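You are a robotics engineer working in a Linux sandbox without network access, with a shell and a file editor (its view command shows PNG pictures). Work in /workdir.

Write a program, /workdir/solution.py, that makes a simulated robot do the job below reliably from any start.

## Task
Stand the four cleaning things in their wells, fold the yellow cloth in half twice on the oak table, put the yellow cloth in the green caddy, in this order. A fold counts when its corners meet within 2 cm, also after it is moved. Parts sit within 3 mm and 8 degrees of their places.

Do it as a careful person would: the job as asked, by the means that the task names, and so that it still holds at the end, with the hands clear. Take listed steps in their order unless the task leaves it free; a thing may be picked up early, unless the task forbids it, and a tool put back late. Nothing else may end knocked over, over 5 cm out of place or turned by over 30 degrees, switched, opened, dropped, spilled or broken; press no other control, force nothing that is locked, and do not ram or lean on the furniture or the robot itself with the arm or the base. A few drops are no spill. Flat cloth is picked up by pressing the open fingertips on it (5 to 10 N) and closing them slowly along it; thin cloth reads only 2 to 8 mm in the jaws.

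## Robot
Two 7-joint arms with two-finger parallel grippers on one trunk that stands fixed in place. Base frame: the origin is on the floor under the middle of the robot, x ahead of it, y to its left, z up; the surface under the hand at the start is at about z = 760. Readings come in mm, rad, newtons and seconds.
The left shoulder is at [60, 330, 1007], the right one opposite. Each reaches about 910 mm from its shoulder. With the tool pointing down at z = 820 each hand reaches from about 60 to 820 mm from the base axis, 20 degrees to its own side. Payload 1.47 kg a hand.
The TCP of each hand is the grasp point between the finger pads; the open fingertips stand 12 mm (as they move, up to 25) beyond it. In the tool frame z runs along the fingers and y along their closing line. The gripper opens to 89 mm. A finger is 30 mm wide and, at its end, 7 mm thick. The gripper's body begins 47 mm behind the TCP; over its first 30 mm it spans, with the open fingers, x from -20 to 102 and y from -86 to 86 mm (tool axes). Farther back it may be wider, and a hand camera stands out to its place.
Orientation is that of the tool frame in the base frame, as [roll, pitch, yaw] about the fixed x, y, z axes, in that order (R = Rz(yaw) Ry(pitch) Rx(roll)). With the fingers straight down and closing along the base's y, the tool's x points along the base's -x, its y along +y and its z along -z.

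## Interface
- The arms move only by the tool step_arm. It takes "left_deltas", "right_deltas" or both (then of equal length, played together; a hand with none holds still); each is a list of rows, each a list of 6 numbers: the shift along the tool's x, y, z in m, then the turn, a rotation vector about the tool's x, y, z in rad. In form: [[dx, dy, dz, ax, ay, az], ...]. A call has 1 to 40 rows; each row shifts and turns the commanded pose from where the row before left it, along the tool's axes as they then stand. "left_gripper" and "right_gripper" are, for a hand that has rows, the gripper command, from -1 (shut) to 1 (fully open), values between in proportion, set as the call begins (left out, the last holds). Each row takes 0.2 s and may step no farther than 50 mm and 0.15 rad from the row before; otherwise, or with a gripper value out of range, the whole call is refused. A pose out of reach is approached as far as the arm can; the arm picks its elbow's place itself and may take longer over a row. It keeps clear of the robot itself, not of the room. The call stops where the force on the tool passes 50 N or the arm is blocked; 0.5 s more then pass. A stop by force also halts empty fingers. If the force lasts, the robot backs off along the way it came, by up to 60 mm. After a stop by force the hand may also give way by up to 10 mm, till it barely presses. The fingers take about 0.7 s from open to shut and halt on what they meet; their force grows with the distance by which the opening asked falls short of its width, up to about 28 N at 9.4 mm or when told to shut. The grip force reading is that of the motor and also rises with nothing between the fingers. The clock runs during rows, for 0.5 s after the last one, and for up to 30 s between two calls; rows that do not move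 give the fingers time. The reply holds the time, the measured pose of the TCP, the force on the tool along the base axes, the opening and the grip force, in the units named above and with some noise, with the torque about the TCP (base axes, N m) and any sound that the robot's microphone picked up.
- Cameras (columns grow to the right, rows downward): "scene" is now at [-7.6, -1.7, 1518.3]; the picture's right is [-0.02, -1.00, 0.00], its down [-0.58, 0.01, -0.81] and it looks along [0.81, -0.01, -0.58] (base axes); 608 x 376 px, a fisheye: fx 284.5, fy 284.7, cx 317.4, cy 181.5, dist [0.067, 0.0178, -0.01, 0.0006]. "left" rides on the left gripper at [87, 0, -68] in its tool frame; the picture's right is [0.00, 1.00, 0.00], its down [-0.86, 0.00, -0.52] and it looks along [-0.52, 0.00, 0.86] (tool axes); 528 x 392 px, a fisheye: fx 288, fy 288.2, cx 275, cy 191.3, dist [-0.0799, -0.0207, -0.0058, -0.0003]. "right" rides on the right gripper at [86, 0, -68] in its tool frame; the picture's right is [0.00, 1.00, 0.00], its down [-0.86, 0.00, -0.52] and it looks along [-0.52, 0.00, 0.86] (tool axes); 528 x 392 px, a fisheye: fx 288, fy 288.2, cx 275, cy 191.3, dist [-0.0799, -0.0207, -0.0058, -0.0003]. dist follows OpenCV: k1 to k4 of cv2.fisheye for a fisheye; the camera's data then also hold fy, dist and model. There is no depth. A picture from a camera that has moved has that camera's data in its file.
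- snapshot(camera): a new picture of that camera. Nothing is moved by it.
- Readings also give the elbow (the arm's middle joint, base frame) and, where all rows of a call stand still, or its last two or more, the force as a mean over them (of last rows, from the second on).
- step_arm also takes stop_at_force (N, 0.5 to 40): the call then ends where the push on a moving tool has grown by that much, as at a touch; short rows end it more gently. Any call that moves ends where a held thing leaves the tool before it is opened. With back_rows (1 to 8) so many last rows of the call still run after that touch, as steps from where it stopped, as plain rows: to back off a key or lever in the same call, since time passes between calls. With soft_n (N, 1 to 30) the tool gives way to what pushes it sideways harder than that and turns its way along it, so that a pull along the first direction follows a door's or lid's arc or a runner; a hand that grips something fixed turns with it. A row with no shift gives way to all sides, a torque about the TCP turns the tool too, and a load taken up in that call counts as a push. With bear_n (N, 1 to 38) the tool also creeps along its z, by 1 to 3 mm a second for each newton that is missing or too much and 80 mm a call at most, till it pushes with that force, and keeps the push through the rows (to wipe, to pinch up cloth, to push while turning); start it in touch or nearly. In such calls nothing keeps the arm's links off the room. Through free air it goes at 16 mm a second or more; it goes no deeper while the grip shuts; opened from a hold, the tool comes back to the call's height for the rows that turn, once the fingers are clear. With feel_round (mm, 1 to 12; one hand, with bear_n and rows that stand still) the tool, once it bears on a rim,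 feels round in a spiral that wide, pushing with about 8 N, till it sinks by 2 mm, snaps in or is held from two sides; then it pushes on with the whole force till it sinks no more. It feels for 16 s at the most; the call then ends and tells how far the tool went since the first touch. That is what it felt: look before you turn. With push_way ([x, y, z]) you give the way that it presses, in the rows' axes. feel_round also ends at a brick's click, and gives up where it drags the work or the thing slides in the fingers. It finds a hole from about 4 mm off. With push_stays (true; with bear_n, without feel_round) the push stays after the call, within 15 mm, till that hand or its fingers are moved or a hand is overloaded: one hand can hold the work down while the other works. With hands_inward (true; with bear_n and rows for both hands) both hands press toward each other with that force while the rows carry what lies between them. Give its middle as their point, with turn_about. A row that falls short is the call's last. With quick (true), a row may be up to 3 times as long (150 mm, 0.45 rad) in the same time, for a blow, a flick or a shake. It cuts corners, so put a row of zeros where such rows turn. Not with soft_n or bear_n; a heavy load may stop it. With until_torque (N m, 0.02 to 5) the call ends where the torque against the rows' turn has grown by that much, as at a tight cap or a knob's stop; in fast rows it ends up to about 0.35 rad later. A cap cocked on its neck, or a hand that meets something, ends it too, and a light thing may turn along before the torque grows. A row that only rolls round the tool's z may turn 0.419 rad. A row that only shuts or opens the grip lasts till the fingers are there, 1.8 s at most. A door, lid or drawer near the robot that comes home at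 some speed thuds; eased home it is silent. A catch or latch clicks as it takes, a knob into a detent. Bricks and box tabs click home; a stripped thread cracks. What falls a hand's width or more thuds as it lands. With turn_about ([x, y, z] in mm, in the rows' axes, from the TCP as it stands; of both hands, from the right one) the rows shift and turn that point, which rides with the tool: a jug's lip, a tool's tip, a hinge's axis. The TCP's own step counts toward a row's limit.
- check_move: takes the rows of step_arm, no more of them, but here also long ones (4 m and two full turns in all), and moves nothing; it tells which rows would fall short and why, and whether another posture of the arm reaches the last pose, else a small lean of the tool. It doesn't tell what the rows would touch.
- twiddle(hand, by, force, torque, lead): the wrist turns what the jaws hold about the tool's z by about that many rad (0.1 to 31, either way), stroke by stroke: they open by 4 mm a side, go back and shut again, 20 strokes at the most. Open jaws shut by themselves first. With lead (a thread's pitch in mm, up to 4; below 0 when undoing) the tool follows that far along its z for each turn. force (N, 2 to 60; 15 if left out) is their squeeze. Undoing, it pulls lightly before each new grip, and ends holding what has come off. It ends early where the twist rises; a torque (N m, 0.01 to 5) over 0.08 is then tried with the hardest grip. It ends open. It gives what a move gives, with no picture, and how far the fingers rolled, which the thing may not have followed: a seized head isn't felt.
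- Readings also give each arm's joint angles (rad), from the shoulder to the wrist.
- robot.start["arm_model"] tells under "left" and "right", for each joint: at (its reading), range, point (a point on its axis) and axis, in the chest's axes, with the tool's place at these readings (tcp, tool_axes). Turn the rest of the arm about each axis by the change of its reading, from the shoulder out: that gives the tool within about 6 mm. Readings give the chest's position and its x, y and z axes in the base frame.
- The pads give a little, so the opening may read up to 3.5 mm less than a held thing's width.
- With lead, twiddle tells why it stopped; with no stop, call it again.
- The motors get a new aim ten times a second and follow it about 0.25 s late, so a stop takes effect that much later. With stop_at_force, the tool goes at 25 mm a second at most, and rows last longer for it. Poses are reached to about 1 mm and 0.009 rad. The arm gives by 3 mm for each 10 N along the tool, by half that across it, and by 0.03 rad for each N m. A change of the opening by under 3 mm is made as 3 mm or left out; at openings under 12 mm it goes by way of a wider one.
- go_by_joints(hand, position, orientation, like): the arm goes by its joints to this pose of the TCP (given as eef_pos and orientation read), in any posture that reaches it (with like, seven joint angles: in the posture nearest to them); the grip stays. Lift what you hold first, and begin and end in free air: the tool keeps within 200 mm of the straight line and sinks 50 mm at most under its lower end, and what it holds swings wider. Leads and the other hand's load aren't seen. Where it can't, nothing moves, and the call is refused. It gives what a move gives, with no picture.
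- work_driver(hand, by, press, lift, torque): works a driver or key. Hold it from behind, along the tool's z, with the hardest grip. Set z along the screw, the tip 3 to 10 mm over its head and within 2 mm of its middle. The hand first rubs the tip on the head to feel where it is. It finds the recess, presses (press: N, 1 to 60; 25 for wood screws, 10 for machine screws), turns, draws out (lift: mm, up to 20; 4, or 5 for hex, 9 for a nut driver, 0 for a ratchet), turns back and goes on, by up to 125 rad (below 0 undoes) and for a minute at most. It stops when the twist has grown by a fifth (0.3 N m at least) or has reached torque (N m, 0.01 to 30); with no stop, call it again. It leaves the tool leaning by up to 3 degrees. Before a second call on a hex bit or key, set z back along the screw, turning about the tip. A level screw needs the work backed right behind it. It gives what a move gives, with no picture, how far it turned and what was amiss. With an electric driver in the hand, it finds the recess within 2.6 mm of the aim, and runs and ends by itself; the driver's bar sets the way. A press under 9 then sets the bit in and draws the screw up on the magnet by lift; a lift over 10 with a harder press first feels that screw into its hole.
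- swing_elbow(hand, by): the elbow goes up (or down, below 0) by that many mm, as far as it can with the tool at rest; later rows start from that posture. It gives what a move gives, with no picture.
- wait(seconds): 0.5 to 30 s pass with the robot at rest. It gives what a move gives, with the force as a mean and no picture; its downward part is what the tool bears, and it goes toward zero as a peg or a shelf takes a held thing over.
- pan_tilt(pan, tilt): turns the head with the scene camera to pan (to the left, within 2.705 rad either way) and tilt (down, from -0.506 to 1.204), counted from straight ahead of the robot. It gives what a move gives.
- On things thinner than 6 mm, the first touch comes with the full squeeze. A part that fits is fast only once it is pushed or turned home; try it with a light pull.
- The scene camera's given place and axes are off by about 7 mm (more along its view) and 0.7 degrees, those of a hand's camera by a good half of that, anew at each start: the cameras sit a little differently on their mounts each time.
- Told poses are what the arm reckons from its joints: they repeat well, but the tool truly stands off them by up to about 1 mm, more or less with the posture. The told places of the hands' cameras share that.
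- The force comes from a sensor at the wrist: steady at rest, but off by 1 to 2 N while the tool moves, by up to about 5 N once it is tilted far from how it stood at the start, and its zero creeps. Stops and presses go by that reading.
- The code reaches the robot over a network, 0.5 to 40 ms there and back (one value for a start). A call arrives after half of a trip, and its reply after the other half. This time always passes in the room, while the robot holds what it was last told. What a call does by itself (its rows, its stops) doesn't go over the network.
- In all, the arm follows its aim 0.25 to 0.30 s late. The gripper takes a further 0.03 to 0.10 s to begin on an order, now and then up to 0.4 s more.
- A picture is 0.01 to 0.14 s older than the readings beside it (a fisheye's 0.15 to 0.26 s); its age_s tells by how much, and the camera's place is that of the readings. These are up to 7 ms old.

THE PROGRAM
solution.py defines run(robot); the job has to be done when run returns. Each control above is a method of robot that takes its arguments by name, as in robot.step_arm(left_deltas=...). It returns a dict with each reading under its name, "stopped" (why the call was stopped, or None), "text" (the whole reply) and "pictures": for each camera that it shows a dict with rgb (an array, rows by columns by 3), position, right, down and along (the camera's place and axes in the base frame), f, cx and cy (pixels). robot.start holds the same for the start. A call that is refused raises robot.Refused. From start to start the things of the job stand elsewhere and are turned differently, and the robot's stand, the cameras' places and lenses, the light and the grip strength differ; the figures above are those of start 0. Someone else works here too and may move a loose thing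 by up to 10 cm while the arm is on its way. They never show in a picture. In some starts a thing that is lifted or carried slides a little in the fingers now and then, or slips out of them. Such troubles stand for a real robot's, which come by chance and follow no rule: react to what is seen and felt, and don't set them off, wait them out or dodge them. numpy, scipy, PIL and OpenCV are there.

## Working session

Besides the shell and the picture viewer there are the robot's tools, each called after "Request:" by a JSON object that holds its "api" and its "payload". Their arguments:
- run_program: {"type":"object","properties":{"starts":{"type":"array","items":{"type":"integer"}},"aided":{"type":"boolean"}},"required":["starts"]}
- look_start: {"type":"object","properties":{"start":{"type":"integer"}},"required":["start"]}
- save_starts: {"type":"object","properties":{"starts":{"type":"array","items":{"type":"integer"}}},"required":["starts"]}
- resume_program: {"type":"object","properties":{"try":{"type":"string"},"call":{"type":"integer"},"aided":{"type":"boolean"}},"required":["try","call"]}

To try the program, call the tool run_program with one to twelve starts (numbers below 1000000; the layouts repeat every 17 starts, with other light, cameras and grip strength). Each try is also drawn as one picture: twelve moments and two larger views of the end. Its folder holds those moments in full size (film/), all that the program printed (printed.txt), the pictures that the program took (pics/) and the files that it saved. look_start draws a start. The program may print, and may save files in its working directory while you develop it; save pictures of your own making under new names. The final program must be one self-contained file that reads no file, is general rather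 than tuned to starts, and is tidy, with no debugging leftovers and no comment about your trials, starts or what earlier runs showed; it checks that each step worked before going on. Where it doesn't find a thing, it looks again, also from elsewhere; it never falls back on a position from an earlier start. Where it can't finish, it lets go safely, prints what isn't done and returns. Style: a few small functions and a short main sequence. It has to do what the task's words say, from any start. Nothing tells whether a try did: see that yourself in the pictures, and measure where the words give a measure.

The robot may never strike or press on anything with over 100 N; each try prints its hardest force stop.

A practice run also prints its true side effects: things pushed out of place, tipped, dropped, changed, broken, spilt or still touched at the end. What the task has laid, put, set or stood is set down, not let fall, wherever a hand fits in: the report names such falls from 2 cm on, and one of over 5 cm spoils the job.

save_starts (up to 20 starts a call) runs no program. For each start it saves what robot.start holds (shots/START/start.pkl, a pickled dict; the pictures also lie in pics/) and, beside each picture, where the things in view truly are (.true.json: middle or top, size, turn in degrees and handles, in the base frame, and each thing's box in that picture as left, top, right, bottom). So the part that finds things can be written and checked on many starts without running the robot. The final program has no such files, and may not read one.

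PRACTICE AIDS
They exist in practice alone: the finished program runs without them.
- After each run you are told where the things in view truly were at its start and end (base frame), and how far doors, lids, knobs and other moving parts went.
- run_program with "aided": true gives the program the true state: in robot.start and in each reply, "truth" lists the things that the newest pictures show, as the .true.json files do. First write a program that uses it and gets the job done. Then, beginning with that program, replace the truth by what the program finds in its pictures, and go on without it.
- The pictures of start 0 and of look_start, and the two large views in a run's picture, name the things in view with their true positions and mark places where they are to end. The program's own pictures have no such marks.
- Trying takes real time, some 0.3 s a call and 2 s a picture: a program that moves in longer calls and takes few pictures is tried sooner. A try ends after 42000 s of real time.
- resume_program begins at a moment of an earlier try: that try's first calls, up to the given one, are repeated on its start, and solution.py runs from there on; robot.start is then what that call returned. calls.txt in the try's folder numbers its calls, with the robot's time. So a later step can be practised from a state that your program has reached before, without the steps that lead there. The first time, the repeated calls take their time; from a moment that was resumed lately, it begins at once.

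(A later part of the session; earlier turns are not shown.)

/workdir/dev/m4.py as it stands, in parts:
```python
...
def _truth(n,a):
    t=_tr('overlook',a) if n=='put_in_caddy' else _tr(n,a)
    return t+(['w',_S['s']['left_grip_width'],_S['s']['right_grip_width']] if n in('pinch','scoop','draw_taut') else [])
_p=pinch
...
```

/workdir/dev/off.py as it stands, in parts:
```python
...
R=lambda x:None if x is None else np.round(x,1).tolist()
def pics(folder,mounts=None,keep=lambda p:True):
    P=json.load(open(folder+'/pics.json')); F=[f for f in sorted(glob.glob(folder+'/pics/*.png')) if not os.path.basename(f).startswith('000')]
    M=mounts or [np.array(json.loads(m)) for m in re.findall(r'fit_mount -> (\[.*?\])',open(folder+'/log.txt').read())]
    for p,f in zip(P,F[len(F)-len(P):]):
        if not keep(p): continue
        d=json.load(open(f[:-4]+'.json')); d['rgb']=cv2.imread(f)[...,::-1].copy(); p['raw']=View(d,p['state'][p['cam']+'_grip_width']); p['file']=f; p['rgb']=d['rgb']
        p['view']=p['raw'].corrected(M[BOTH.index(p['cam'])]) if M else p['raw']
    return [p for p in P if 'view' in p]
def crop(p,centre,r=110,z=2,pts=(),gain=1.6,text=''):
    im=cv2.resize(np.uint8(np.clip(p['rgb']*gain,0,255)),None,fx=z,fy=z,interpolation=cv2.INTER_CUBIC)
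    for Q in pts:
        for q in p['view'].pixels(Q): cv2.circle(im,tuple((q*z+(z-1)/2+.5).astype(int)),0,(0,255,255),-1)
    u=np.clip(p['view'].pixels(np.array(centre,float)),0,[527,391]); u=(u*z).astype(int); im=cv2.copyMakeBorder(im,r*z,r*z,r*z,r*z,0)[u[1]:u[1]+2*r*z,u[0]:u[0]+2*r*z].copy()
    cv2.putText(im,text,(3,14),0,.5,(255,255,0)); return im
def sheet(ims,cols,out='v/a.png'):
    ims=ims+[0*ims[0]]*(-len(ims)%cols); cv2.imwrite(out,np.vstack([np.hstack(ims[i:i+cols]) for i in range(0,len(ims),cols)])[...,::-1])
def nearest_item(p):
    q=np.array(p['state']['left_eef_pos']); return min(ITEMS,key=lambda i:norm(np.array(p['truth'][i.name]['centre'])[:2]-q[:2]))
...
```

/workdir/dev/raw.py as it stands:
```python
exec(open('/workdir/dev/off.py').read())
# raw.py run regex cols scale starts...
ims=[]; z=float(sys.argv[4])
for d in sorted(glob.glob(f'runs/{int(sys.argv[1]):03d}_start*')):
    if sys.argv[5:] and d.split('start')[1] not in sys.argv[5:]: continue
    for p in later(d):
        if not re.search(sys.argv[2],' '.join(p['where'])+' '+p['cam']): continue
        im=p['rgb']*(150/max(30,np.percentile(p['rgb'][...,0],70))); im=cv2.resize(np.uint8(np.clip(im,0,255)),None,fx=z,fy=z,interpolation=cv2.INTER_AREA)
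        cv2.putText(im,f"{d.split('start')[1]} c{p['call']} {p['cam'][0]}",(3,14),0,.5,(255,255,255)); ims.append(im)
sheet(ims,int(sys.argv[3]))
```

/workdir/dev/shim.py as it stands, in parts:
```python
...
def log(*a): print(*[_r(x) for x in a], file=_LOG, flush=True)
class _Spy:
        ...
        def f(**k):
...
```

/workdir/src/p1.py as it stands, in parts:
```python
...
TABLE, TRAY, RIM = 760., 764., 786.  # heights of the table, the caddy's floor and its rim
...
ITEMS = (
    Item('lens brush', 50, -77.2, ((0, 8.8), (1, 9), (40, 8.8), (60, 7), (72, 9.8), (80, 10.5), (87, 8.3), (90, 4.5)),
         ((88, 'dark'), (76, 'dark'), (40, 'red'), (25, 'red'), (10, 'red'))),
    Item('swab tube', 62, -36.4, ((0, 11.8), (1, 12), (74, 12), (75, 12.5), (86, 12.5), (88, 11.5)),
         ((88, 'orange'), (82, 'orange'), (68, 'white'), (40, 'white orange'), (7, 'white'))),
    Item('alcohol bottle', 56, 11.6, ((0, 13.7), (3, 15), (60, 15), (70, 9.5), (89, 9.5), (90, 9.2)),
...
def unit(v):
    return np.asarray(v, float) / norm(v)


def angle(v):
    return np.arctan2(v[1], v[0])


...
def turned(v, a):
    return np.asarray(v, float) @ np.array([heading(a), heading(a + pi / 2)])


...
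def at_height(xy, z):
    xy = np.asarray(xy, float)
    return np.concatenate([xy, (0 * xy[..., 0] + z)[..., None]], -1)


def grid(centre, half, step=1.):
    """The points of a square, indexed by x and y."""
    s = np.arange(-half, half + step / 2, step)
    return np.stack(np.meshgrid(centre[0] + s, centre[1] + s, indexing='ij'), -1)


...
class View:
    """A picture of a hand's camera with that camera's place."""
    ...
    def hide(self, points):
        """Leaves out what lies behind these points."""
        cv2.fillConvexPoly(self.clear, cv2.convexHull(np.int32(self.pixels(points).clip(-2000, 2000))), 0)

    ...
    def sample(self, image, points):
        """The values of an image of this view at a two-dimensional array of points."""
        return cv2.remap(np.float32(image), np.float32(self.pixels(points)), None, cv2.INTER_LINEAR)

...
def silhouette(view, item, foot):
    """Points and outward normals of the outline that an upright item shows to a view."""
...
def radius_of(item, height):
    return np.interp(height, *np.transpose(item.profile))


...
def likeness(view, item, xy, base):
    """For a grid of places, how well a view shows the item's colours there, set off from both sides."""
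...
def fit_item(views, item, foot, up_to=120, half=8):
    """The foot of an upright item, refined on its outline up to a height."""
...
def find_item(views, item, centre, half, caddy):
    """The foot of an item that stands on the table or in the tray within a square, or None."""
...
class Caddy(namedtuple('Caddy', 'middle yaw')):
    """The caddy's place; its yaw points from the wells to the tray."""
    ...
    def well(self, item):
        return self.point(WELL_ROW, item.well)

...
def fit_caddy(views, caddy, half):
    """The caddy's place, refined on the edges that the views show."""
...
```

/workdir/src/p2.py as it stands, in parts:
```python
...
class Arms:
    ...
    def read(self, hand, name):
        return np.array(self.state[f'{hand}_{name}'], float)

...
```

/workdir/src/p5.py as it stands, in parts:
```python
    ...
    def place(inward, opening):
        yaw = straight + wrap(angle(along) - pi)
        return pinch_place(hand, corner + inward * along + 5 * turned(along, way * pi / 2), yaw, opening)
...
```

```bash
cd /workdir; sed -n '28,44p' runs/055_start107/calls.txt | cut -c1-260; cat dev/off.py; python dev/raw.py 55 'look_past|pick_item' 4 .75 107 112 2>&1 | tail -2; ls runs/055_start107 runs/055_start107/film
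```

```text
28 41.6 s snapshot
29 42.4 s step_arm
30 46.9 s step_arm
31 48.1 s step_arm
32 49.7 s step_arm
33 51.7 s step_arm
34 52.7 s wait
35 52.7 s snapshot
36 55.4 s step_arm
37 56.4 s wait
38 56.4 s snapshot
39 61.1 s step_arm
40 61.6 s step_arm
41 62.4 s step_arm
42 63.7 s step_arm
43 64.5 s step_arm
import sys,glob,json,re,os; sys.path.insert(0,'/workdir')
exec(''.join(open(f).read() for f in sorted(glob.glob('/workdir/src/p?.py'))))
R=lambda x:None if x is None else np.round(x,1).tolist()
def pics(folder,mounts=None,keep=lambda p:True):
    P=json.load(open(folder+'/pics.json')); F=[f for f in sorted(glob.glob(folder+'/pics/*.png')) if not os.path.basename(f).startswith('000')]
    M=mounts or [np.array(json.loads(m)) for m in re.findall(r'fit_mount -> (\[.*?\])',open(folder+'/log.txt').read())]
    for p,f in zip(P,F[len(F)-len(P):]):
        if not keep(p): continue
        d=json.load(open(f[:-4]+'.json')); d['rgb']=cv2.imread(f)[...,::-1].copy(); p['raw']=View(d,p['state'][p['cam']+'_grip_width']); p['file']=f; p['rgb']=d['rgb']
        p['view']=p['raw'].corrected(M[BOTH.index(p['cam'])]) if M else p['raw']
    return [p for p in P if 'view' in p]
def crop(p,centre,r=110,z=2,pts=(),gain=1.6,text=''):
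    im=cv2.resize(np.uint8(np.clip(p['rgb']*gain,0,255)),None,fx=z,fy=z,interpolation=cv2.INTER_CUBIC)
    for Q in pts:
        for q in p['view'].pixels(Q): cv2.circle(im,tuple((q*z+(z-1)/2+.5).astype(int)),0,(0,255,255),-1)
    u=np.clip(p['view'].pixels(np.array(centre,float)),0,[527,391]); u=(u*z).astype(int); im=cv2.copyMakeBorder(im,r*z,r*z,r*z,r*z,0)[u[1]:u[1]+2*r*z,u[0]:u[0]+2*r*z].copy()
    cv2.putText(im,text,(3,14),0,.5,(255,255,0)); return im
def sheet(ims,cols,out='v/a.png'):
    ims=ims+[0*ims[0]]*(-len(ims)%cols); cv2.imwrite(out,np.vstack([np.hstack(ims[i:i+cols]) for i in range(0,len(ims),cols)])[...,::-1])
def nearest_item(p):
    q=np.array(p['state']['left_eef_pos']); return min(ITEMS,key=lambda i:norm(np.array(p['truth'][i.name]['centre'])[:2]-q[:2]))
def later(d): return [p for p in pics(d) if 'survey' not in p['where']]
runs/055_start107:
calls.txt
film
film.png
log.txt
pics
pics.json
printed.txt
solution.py

runs/055_start107/film:
00_0s.png
01_5s.png
02_11s.png
03_16s.png
04_22s.png
05_27s.png
06_27s.png
07_41s.png
08_47s.png
09_53s.png
10_61s.png
11_64s.png
```

View /workdir/v/a.png

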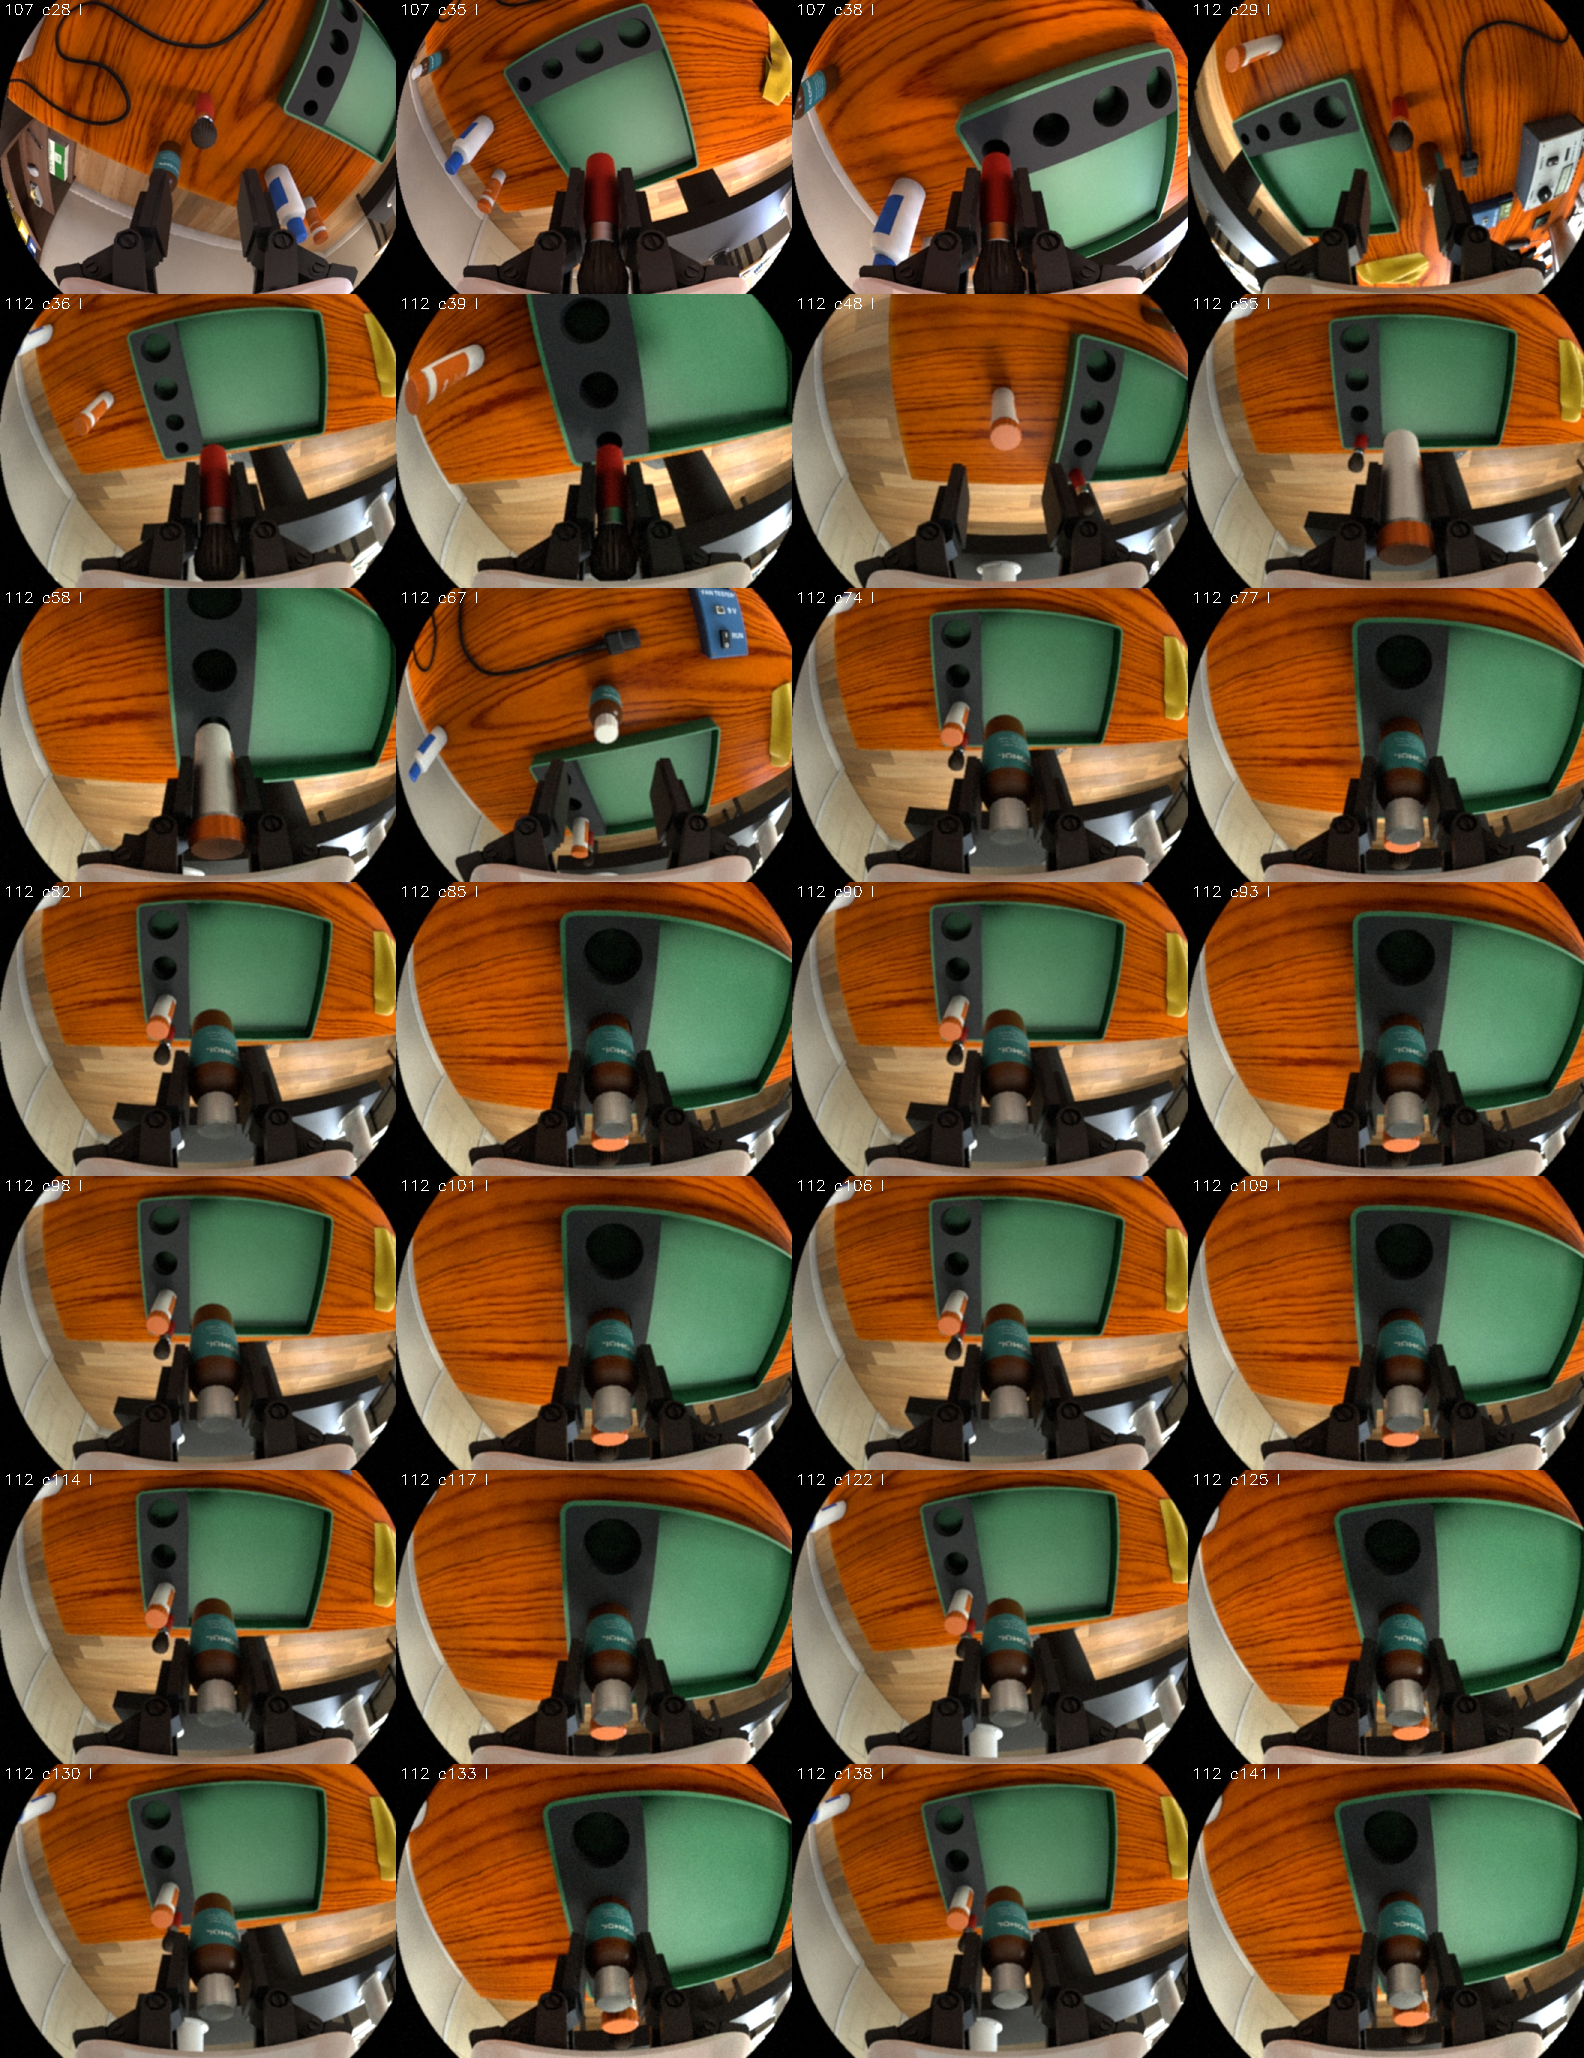

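View /workdir/runs/055_start107/film/10_61s.png

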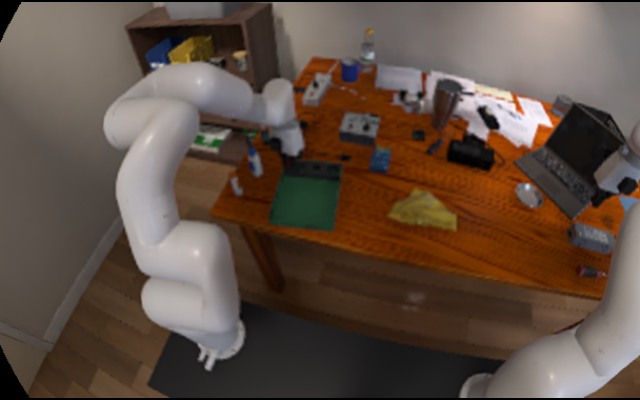

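```bash
cd /workdir; cat > dev/t40.py <<'E'
exec(open('/workdir/dev/off.py').read())
for d in sorted(glob.glob('runs/055_start*')):
    if sys.argv[1:] and d.split('start')[1] not in sys.argv[1:]: continue
    P=pics(d,keep=lambda p:'look_past_item' in p['where']); L=open(d+'/log.txt').read()
    H={m[0]:float(m[1]) for m in re.findall(r'pick_item (.*?) -> \[\S+, (\S+)\]',L)}
    print(d)
    for p in P:
        it=nearest_item(p); q=np.array(p['state']['left_eef_pos']); t=p['truth'][it.name]; c=p['truth']['green caddy']
        tf=np.array(t['centre'],float)-[0,0,it.profile[-1][0]/2]; cad=Caddy(np.array(c['centre'][:2],float),np.radians(c['yaw']))
        v=p['view']; foot=q-[0,0,H[it.name]]; seen=fit_item([v],it,foot,25,4); v.hide(silhouette(v,it,seen)[0]); f=fit_caddy([v],cad,2 if q[2]<900 else 6)
        yaw=angle(q-v.place); r=lambda x:'%5.1f%5.1f'%tuple(turned(x[:2],-yaw))
        print(f"  c{p['call']:<4}{it.name[:8]:9}{'lo' if q[2]<900 else 'hi'} H{H[it.name]:5.1f} trueH{q[2]-tf[2]:5.1f} tilt{t['tilt']:2} true-off{r(tf-q)} est-off{r(seen-q)} well err{r(f.well(it)-cad.well(it))} aim err{r(f.well(it)-cad.well(it)-(seen-tf)[:2])}")
E
python dev/t40.py 111 112 116 104
```

```text
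runs/055_start104
  c35  lens bru hi H 48.3 trueH 47.8 tilt 0 true-off  1.0  0.7 est-off  0.4  1.6 well err -1.3  1.1 aim err -0.6  0.2
  c38  lens bru lo H 48.3 trueH 48.3 tilt 0 true-off  0.6  0.4 est-off -0.2  0.9 well err -0.4  1.4 aim err  0.4  0.9
  c43  lens bru hi H 48.3 trueH 47.7 tilt 1 true-off -0.0  0.8 est-off  0.6  1.1 well err -1.1  0.7 aim err -1.8  0.5
  c46  lens bru lo H 48.3 trueH 48.2 tilt 2 true-off  0.1  0.5 est-off  0.7  1.2 well err -0.2  1.6 aim err -0.9  0.9
  c62  swab tub hi H 60.6 trueH 60.7 tilt 0 true-off  1.2  0.7 est-off  0.3  1.4 well err -1.2  0.9 aim err -0.3  0.2
  c65  swab tub lo H 60.6 trueH 60.3 tilt 0 true-off  1.3  0.5 est-off  0.3  1.1 well err -0.5  1.3 aim err  0.5  0.7
  c81  alcohol  hi H 56.3 trueH 56.3 tilt 0 true-off  1.7 -0.0 est-off  0.4  1.1 well err -1.2  1.0 aim err  0.1 -0.2
  c84  alcohol  lo H 56.3 trueH 56.1 tilt 1 true-off  1.5  0.4 est-off  0.5  1.5 well err -1.3  1.6 aim err -0.3  0.5
  c100 screen s hi H 79.0 trueH 78.7 tilt 0 true-off  1.7  0.4 est-off  1.2  1.3 well err -2.2  1.0 aim err -1.8  0.1
  c103 screen s lo H 79.0 trueH 78.6 tilt 0 true-off  1.4  0.5 est-off  0.9  1.4 well err -1.7  1.1 aim err -1.2  0.3
  c108 screen s hi H 79.0 trueH 79.4 tilt 1 true-off  1.9  0.3 est-off  1.0  1.9 well err -2.2  1.6 aim err -1.3  0.0
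  c111 screen s lo H 79.0 trueH 79.2 tilt 0 true-off  1.2  1.0 est-off  0.9  1.4 well err -1.5  1.6 aim err -1.2  1.2
runs/055_start111
  c36  lens bru hi H 50.3 trueH 50.6 tilt 0 true-off  1.0 -0.7 est-off  2.4 -0.5 well err -0.1 -0.8 aim err -1.6 -1.0
  c39  lens bru lo H 50.3 trueH 49.9 tilt 1 true-off  1.3 -0.4 est-off  2.5  0.3 well err  0.2  0.3 aim err -1.1 -0.3
  c44  lens bru hi H 50.3 trueH 49.6 tilt 1 true-off  1.4 -0.6 est-off  2.0 -0.4 well err -0.6 -0.4 aim err -1.2 -0.6
  c47  lens bru lo H 50.3 trueH 50.3 tilt 1 true-off  1.0 -0.4 est-off  2.6 -0.2 well err  0.3  0.3 aim err -1.2  0.1
  c52  lens bru hi H 50.3 trueH 50.0 tilt 0 true-off  1.6 -0.5 est-off  2.0 -0.6 well err -0.9 -0.5 aim err -1.4 -0.5
  c55  lens bru lo H 50.3 trueH 49.9 tilt 1 true-off  1.4 -0.4 est-off  2.5  0.3 well err -0.0  0.1 aim err -1.1 -0.6
  c71  swab tub hi H 61.8 trueH 62.0 tilt 0 true-off -1.1 -0.7 est-off -0.7 -1.1 well err -2.0  0.1 aim err -2.3  0.5
  c74  swab tub lo H 61.8 trueH 61.9 tilt 0 true-off -0.5 -0.8 est-off -0.4 -0.5 well err -0.9  0.4 aim err -1.0  0.0
  c79  swab tub hi H 61.8 trueH 62.3 tilt 0 true-off -0.2 -0.9 est-off -0.4 -0.5 well err -1.1 -0.3 aim err -0.9 -0.6
  c82  swab tub lo H 61.8 trueH 61.6 tilt 0 true-off -0.8 -0.4 est-off -0.3 -0.6 well err -0.3 -0.3 aim err -0.9 -0.1
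  c98  alcohol  hi H 56.5 trueH 85.3 tilt 1 true-off -0.1 -0.8 est-off -4.3 -1.4 well err -1.3  0.2 aim err  2.9  0.8
  c101 alcohol  lo H 56.5 trueH 84.7 tilt 1 true-off -0.1 -1.4 est-off -4.2 -1.2 well err  0.4  0.6 aim err  4.6  0.4
  c106 alcohol  hi H 56.5 trueH 85.1 tilt 1 true-off -0.0 -0.7 est-off -3.8 -1.3 well err -1.3  0.1 aim err  2.5  0.6
  c109 alcohol  lo H 56.5 trueH 84.2 tilt 0 true-off  0.9 -0.9 est-off -3.2 -0.9 well err  0.0  0.7 aim err  4.2  0.7
  c114 alcohol  hi H 56.5 trueH 91.3 tilt 1 true-off -0.3 -0.6 est-off -1.8 -0.2 well err  0.1  0.4 aim err  1.6  0.1
  c117 alcohol  lo H 56.5 trueH 91.6 tilt 1 true-off  1.0 -0.9 est-off -2.4 -0.6 well err -0.1  0.5 aim err  3.4  0.2
  c122 alcohol  hi H 56.5 trueH 91.8 tilt 3 true-off -0.6 -0.7 est-off -2.3 -0.4 well err -0.8 -0.2 aim err  0.9 -0.5
runs/055_start112
  c36  lens bru hi H 51.5 trueH 51.3 tilt 0 true-off  1.0 -0.2 est-off  2.3  0.9 well err  0.7 -0.7 aim err -0.6 -1.8
  c39  lens bru lo H 51.5 trueH 51.2 tilt 0 true-off  0.7  0.0 est-off  2.1  1.1 well err  1.2  1.3 aim err -0.2  0.3
  c55  swab tub hi H 62.0 trueH 61.9 tilt 0 true-off -1.9 -0.7 est-off -0.8  0.9 well err -0.8 -0.7 aim err -1.9 -2.3
  c58  swab tub lo H 62.0 trueH 61.7 tilt 0 true-off -1.4 -0.6 est-off -0.8  0.6 well err  0.2  1.2 aim err -0.4 -0.0
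  c74  alcohol  hi H 53.9 trueH 71.8 tilt 0 true-off -1.4 -0.1 est-off  1.9  1.4 well err -1.0 -0.1 aim err -4.3 -1.5
  c77  alcohol  lo H 53.9 trueH 72.0 tilt 0 true-off -0.7 -0.5 est-off  2.4  1.4 well err -0.8  2.2 aim err -3.9  0.4
  c82  alcohol  hi H 53.9 trueH 71.3 tilt 0 true-off -0.6  0.5 est-off  2.7  1.5 well err  0.2  0.3 aim err -3.1 -0.6
  c85  alcohol  lo H 53.9 trueH 71.7 tilt 0 true-off -0.2 -0.3 est-off  2.9  1.6 well err  0.0  2.3 aim err -3.1  0.4
  c90  alcohol  hi H 53.9 trueH 71.0 tilt 0 true-off -0.4 -0.9 est-off  2.4  0.6 well err  0.2 -0.1 aim err -2.6 -1.5
  c93  alcohol  lo H 53.9 trueH 71.0 tilt 0 true-off -0.8 -0.4 est-off  2.5  1.8 well err -0.1  2.6 aim err -3.5  0.4
  c98  alcohol  hi H 53.9 trueH 71.4 tilt 0 true-off -1.4 -0.4 est-off  2.2  0.6 well err -0.6  0.0 aim err -4.2 -0.9
  c101 alcohol  lo H 53.9 trueH 71.5 tilt 1 true-off -0.7 -0.8 est-off  2.5  1.7 well err -1.1  2.4 aim err -4.4 -0.2
  c106 alcohol  hi H 53.9 trueH 71.8 tilt 1 true-off -0.5 -0.2 est-off  2.2  1.1 well err -1.0 -0.2 aim err -3.7 -1.4
  c109 alcohol  lo H 53.9 trueH 70.9 tilt 1 true-off -0.0 -0.5 est-off  3.1  1.9 well err  0.0  2.1 aim err -3.1 -0.3
  c114 alcohol  hi H 53.9 trueH 71.4 tilt 1 true-off -0.6 -0.4 est-off  2.9  1.1 well err -0.6 -0.2 aim err -4.1 -1.7
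  c117 alcohol  lo H 53.9 trueH 71.7 tilt 1 true-off -0.9 -0.8 est-off  2.8  2.1 well err -1.4  2.4 aim err -5.1 -0.5
  c122 alcohol  hi H 53.9 trueH 70.9 tilt 1 true-off -1.0  0.2 est-off  2.7  1.3 well err -0.6 -0.1 aim err -4.3 -1.2
  c125 alcohol  lo H 53.9 trueH 71.1 tilt 1 true-off -0.7  0.1 est-off  3.5  2.1 well err -0.5  2.7 aim err -4.7  0.8
  c130 alcohol  hi H 53.9 trueH 71.4 tilt 1 true-off -0.5 -0.1 est-off  3.3  1.6 well err -0.1  0.5 aim err -3.9 -1.2
  c133 alcohol  lo H 53.9 trueH 77.2 tilt 0 true-off -0.1 -0.1 est-off -0.9  1.3 well err -0.9  2.7 aim err -0.2  1.2
  c138 alcohol  hi H 53.9 trueH 79.7 tilt 1 true-off -0.2 -0.7 est-off -2.0  0.8 well err -0.2  0.1 aim err  1.6 -1.5
  c141 alcohol  lo H 53.9 trueH 79.3 tilt 1 true-off -0.2 -0.3 est-off -2.1  1.0 well err -0.9  2.5 aim err  1.1  1.1
runs/055_start116
  c35  lens bru hi H 50.0 trueH240.6 tilt89 true-off114.4-19.4 est-off  1.2 -0.7 well err -2.1  0.2 aim err111.1-18.6
  c39  swab tub lo H 60.1 trueH 89.6 tilt 0 true-off  2.7-133.6 est-off  1.7 -2.1 well err -0.9  0.7 aim err  0.2-130.7
  c43  lens bru hi H 50.0 trueH240.6 tilt89 true-off113.9-21.9 est-off  0.3 -0.2 well err -1.9  0.5 aim err111.7-21.2
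  c182 lens bru hi H 50.0 trueH 50.1 tilt 0 true-off  1.9  0.2 est-off  0.6  0.8 well err -0.7 -0.5 aim err  0.6 -1.2
  c185 lens bru lo H 50.0 trueH 49.9 tilt 0 true-off  1.3 -0.2 est-off  0.2  0.8 well err -0.4 -0.6 aim err  0.7 -1.6
  c201 swab tub hi H 60.1 trueH 60.3 tilt 0 true-off  0.7 -0.1 est-off -0.4 -0.7 well err -0.3 -0.8 aim err  0.9 -0.3
  c204 swab tub lo H 60.1 trueH 60.3 tilt 0 true-off  0.3  0.2 est-off -0.6 -0.6 well err  0.4 -0.1 aim err  1.3  0.6
  c220 alcohol  hi H 55.4 trueH 55.5 tilt 0 true-off  1.7 -0.2 est-off  0.2 -0.5 well err -0.4 -0.4 aim err  1.1 -0.2
  c223 alcohol  lo H 55.4 trueH 55.6 tilt 1 true-off  1.1  0.4 est-off -0.1 -0.6 well err  0.0 -0.4 aim err  1.2  0.6
  c239 screen s hi H 78.5 trueH 79.1 tilt 1 true-off  0.4  0.7 est-off -0.9 -1.0 well err -0.5 -1.6 aim err  0.7  0.1
  c242 screen s lo H 78.5 trueH 79.3 tilt 1 true-off  0.6  0.2 est-off -0.2 -1.0 well err -0.5 -1.3 aim err  0.3 -0.1
```

```bash
cd /workdir; for r in 50 51 55; do for d in runs/0${r}_start*; do awk -v d=$d '/^pick_item/{n=0; it=$2} /! call.*stop_at_force/{n++} /^insert_item|XX insert/{printf "%s:%d ", substr(it,1,2), n} END{print d}' $d/log.txt; done; done
```

```text
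sc:1 al:1 sw:1 le:1 runs/050_start69
le:4 sw:1 al:2 sc:1 runs/050_start70
le:1 sw:1 al:1 sc:1 runs/050_start72
le:2 sw:1 al:1 sc:1 runs/050_start73
le:1 sw:1 al:1 sc:1 runs/050_start76
le:2 sw:1 al:1 sc:1 runs/050_start77
le:1 sw:1 al:1 sc:1 runs/050_start78
sc:1 al:1 sw:1 le:1 runs/050_start79
le:3 sw:1 al:1 sc:1 runs/050_start80
le:1 sw:1 al:1 sc:1 runs/050_start81
le:1 sw:2 al:1 sc:1 runs/050_start82
le:2 sw:1 al:1 sc:1 runs/050_start84
sc:1 al:1 sw:3 le:1 runs/051_start86
le:1 sw:1 al:1 sc:1 runs/051_start87
le:1 sw:1 al:1 sc:1 runs/051_start89
le:1 sw:1 al:1 sc:1 runs/051_start91
le:3 sw:2 al:3 sc:1 runs/051_start92
le:1 sw:1 al:1 sc:2 runs/051_start93
le:1 sw:1 al:0 runs/051_start94
le:1 sw:1 al:1 sc:1 runs/051_start95
sc:1 al:1 sw:1 le:1 runs/051_start96
le:4 sw:1 al:1 sc:1 runs/051_start97
le:1 sw:1 al:1 sc:1 runs/051_start98
le:2 sw:1 al:1 sc:1 runs/051_start99
sc:1 al:1 sw:1 le:1 runs/055_start103
le:2 sw:1 al:1 sc:2 runs/055_start104
le:1 runs/055_start107
le:1 sw:1 al:1 sc:1 runs/055_start109
le:2 sw:1 al:1 sc:1 runs/055_start110
le:3 sw:2 al:3 runs/055_start111
le:1 sw:1 al:9 runs/055_start112
sc:1 al:1 sw:2 le:1 runs/055_start113
le:2 sw:1 al:1 sc:1 runs/055_start114
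le:1 sw:1 al:0 runs/055_start115
le:0 le:1 sw:1 al:1 sc:1 runs/055_start116
le:1 sw:1 al:1 sc:1 runs/055_start118
```

```bash
cd /workdir
cat > dev/t41.py <<'E'
exec(open('/workdir/dev/off.py').read())
import pickle
out=[]
for d in sorted(glob.glob('runs/05[2-5]_start*')):
    P=pics(d,keep=lambda p:'look_past_item' in p['where'])
    for p in P:
        if p['state']['left_grip_width']<10: continue
        q=np.array(p['state']['left_eef_pos']); 
        its=[i for i in ITEMS if i.name in p['truth']]; it=min(its,key=lambda i:norm(np.array(p['truth'][i.name]['centre'])-q)); t=p['truth'][it.name]; c=p['truth']['green caddy']
        tf=np.array(t['centre'],float)-[0,0,it.profile[-1][0]/2]
        if norm((tf-q)[:2])>8: continue
        v=p['view']; out.append(dict(d=d[5:],call=p['call'],item=ITEMS.index(it),q=q,tf=tf,tilt=t['tilt'],file=p['file'],w=p['state']['left_grip_width'],place=v.place,axes=v.axes,cad=(c['centre'][:2],np.radians(c['yaw'])),ori=p['state']['left_orientation']))
pickle.dump(out,open('dev/held.pkl','wb')); print(len(out))
H=np.array([o['q'][2]-o['tf'][2]-ITEMS[o['item']].grip for o in out]); print(np.histogram(H,np.arange(-6,40,3)))
ims=[]
for k in range(4):
    O=[o for o in out if o['item']==k and o['q'][2]>900]; O=O[::max(1,len(O)//11)][:11]+[max(O,key=lambda o:o['q'][2]-o['tf'][2])]
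    for o in O:
        im=cv2.imread(o['file'])[...,::-1]; im=np.uint8(np.clip(im*(150/np.percentile(im[...,0],70)),0,255))[170:,210:340].copy(); cv2.putText(im,'%s H%.0f'%(o['d'].split('start')[1],o['q'][2]-o['tf'][2]),(2,12),0,.45,(255,255,0)); ims.append(im)
sheet(ims,12)
E
python dev/t41.py
```

```text
195
(array([ 0, 79, 88,  3,  0,  0,  2, 13,  0,  3,  0,  4,  0,  3,  0]), array([-6, -3,  0,  3,  6,  9, 12, 15, 18, 21, 24, 27, 30, 33, 36, 39]))
```

View /workdir/v/a.png

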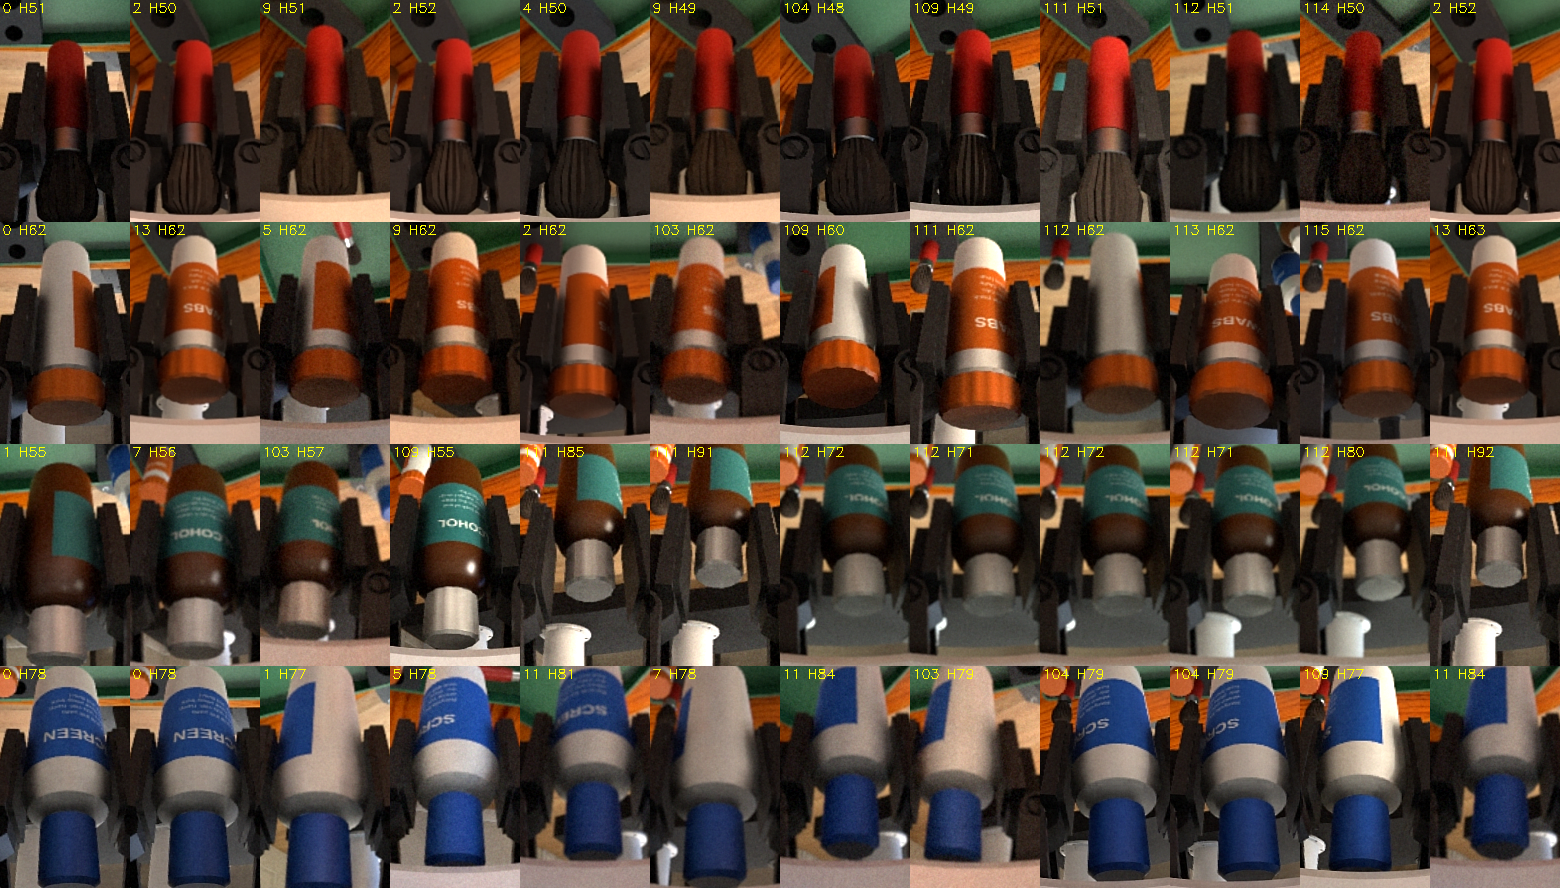

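```bash
cd /workdir; cat > dev/t42.py <<'E'
exec(open('/workdir/dev/off.py').read())
import pickle
O=pickle.load(open('dev/held.pkl','rb')); COL=[55,74,72,94]
def load(o):
    d=json.load(open(o['file'][:-4]+'.json')); d['rgb']=cv2.imread(o['file'])[...,::-1].copy(); v=View(d,o['w']); v.place,v.axes=o['place'],o['axes']; return v
def hang(view,item,tcp,collar,mode):
    heights=item.grip+np.arange(-6,38,.5); z=collar+np.arange(-9.5,10)
    front=tcp[:2]+radius_of(item,z)[:,None]*unit(view.place[:2]-tcp[:2])
    pts=np.concatenate([front+0*heights[:,None,None],(tcp[2]+z-heights[:,None])[...,None]],-1)
    m=lambda names:np.float32(np.any([view.masks[n] for n in names.split()],0))
    img=[m(item.marks[0][1])-m(item.marks[2][1]),m(item.marks[0][1]),-m(item.marks[2][1])][mode]
    s=view.sample(cv2.blur(img,(9,1)),pts)@np.sign(z-collar)
    return heights[s.argmax()],s.max()
E=[[] for _ in range(4)]
for o in O:
    v=load(o); k=o['item']; E[k].append([hang(v,ITEMS[k],o['q'],COL[k],m)[0]-(o['q'][2]-o['tf'][2]) for m in range(3)])
for k in range(4):
    for m in range(3): print(ITEMS[k].name,m,len(E[k]),np.round(np.percentile(np.array(E[k])[:,m],[0,5,25,50,75,95,100]),1))
E
python dev/t42.py
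```

```text
lens brush 0 68 [-7.4 -6.1 -3.2  0.9  1.9  4.5  5.3]
lens brush 1 68 [-9.3 -7.3 -6.1 -5.6 -3.8  1.3  5.2]
lens brush 2 68 [-0.3  0.5  1.4  1.9  3.   4.8  5.3]
swab tube 0 46 [-5.2 -5.1 -4.4 -3.6 -2.8 -2.2 -1.5]
swab tube 1 46 [-6.1 -5.7 -4.3 -3.2 -2.1 31.5 34.4]
swab tube 2 46 [-5.1 -4.7 -4.2 -3.6 -2.7 -2.2 -1.5]
alcohol bottle 0 49 [-4.7 -3.8 -3.  -2.5 -1.  13.3 19.2]
alcohol bottle 1 49 [-4.7 -4.3 -3.4 -2.9 -1.4 13.7 18.7]
alcohol bottle 2 49 [-3.1 -2.7 -1.7  8.8 10.1 13.2 19.2]
screen spray 0 32 [2.9 3.3 3.9 4.3 4.7 5.2 5.5]
screen spray 1 32 [2.4 3.1 3.8 4.2 4.4 4.9 5.4]
screen spray 2 32 [3.7 3.9 5.3 7.3 8.6 9.4 9.5]
```

```bash
cd /workdir; cat > dev/t43.py <<'E'
exec(open('/workdir/dev/off.py').read())
import pickle
O=pickle.load(open('dev/held.pkl','rb'))
def load(o):
    d=json.load(open(o['file'][:-4]+'.json')); d['rgb']=cv2.imread(o['file'])[...,::-1].copy(); v=View(d,o['w']); v.place,v.axes=o['place'],o['axes']; return v
def bands(view,item,tcp,heights):
    z=np.arange(item.profile[-1][0]-62,item.profile[-1][0]-3)
    front=at_height(tcp[:2]+np.outer(radius_of(item,z),unit((view.place-tcp)[:2])),tcp[2]+z)
    return np.diff(view.sample(cv2.blur(view.tone,(15,3)),front-np.outer(heights,[0,0,1])[:,None]),axis=1)
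G={}
for o in O: G.setdefault((o['d'],o['item']),[]).append(o)
E=[[] for _ in range(4)]; X=[[] for _ in range(4)]; REF=[[] for _ in range(4)]; ALL=[[] for _ in range(4)]
for (d,k),L in G.items():
    it=ITEMS[k]; hs=it.grip+np.arange(-8,40,.5); B=[]
    for o in L:
        v=load(o); H=o['q'][2]-o['tf'][2]; B.append((bands(v,it,o['q'],[H])[0],bands(v,it,o['q'],hs),H,o['d']))
    for a in B[:1]+B[-1:]:
        for b in B:
            if a is not b: E[k].append(hs[(a[0]*b[1]).sum((1,2)).argmax()]-b[2])
    ALL[k]+=B
for k in range(4):
    hs=ITEMS[k].grip+np.arange(-8,40,.5)
    X=[hs[(a[0]*b[1]).sum((1,2)).argmax()]-b[2] for a in ALL[k] for b in ALL[k] if a[3]!=b[3]]
    print(ITEMS[k].name,len(E[k]),np.round(np.percentile(E[k],[0,5,25,50,75,95,100]),1),'| other starts',np.round(np.percentile(X,[0,1,5,50,95,99,100]),1))
E
python dev/t43.py
```

```text
lens brush 92 [-1.3 -0.8 -0.3 -0.1  0.3  0.9  1.3] | other starts [-7.3 -4.2 -3.2  0.   3.   4.   5.8]
swab tube 54 [-1.6 -0.8 -0.5  0.   0.4  0.9  1.4] | other starts [-3.1 -2.6 -2.   0.   2.   2.5  3. ]
alcohol bottle 70 [-1.2 -0.7 -0.1  0.4  0.8  1.5  1.6] | other starts [-4.2 -3.3 -2.4  0.1  2.5  3.4  4.4]
screen spray 36 [-1.1 -0.8 -0.3  0.1  0.4  0.8  1. ] | other starts [-2.6 -2.1 -1.6  0.   1.4  2.   2.5]
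```

```bash
cd /workdir; cat > dev/t44.py <<'E'
exec(open('/workdir/dev/off.py').read())
d='runs/055_start115'; P=pics(d,keep=lambda p:p['call']>72); it=ITEMS[2]; ims=[]
for p in P[:9]:
    c=p['truth']['green caddy']; cad=Caddy(np.array(c['centre'][:2],float),np.radians(c['yaw'])); t=np.array(p['truth'][it.name]['centre'],float); v=p['view']
    xy=grid(t[:2],10,2); print(p['call'],p['where'][-3:],R(p['state']['left_eef_pos']),likeness(v,it,xy,TRAY).max().round(2),R(find_item([v],it,t[:2],120,cad)))
    ims.append(crop(p,t,70,2,text=str(p['call'])))
    m=np.zeros_like(p['rgb']); 
    for n,col in(('white',(255,255,255)),('teal',(0,200,200)),('brown',(120,60,0)),('green',(0,120,0))): m[v.masks[n]]=col
    m=m*v.clear[...,None]; ims.append(crop(dict(p,rgb=m),t,70,2,gain=1))
sheet(ims,6)
E
python dev/t44.py
```

```text
74 ['stand_item', 'insert_item', 'look_past_item'] [545.7, 46.0, 975.9] 0.53 [531.1, 42.5, 764.0]
77 ['<genexpr>', 'look_at_caddy', 'look_down'] [492.9, 7.1, 1013.3] 0.37 None
80 ['locate', 'look_for', 'look_down'] [493.2, 135.1, 1014.7] 0.57 [529.0, 44.1, 764.0]
83 ['locate', 'look_for', 'look_down'] [364.5, 8.1, 1013.2] 0.48 [528.7, 42.2, 764.0]
86 ['locate', 'look_for', 'look_down'] [510.5, -143.3, 1030.9] 0.0 None
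89 ['stand_items', 'stand_item', 'pick_item'] [529.9, 44.4, 920.4] 0.39 None
92 ['locate', 'look_for', 'look_down'] [530.4, 172.3, 1013.3] 0.47 [529.0, 44.0, 764.0]
95 ['locate', 'look_for', 'look_down'] [400.5, 45.0, 1013.1] 0.45 [528.7, 42.9, 764.0]
98 ['locate', 'look_for', 'look_down'] [547.1, -101.6, 1027.0] 0.12 None
```

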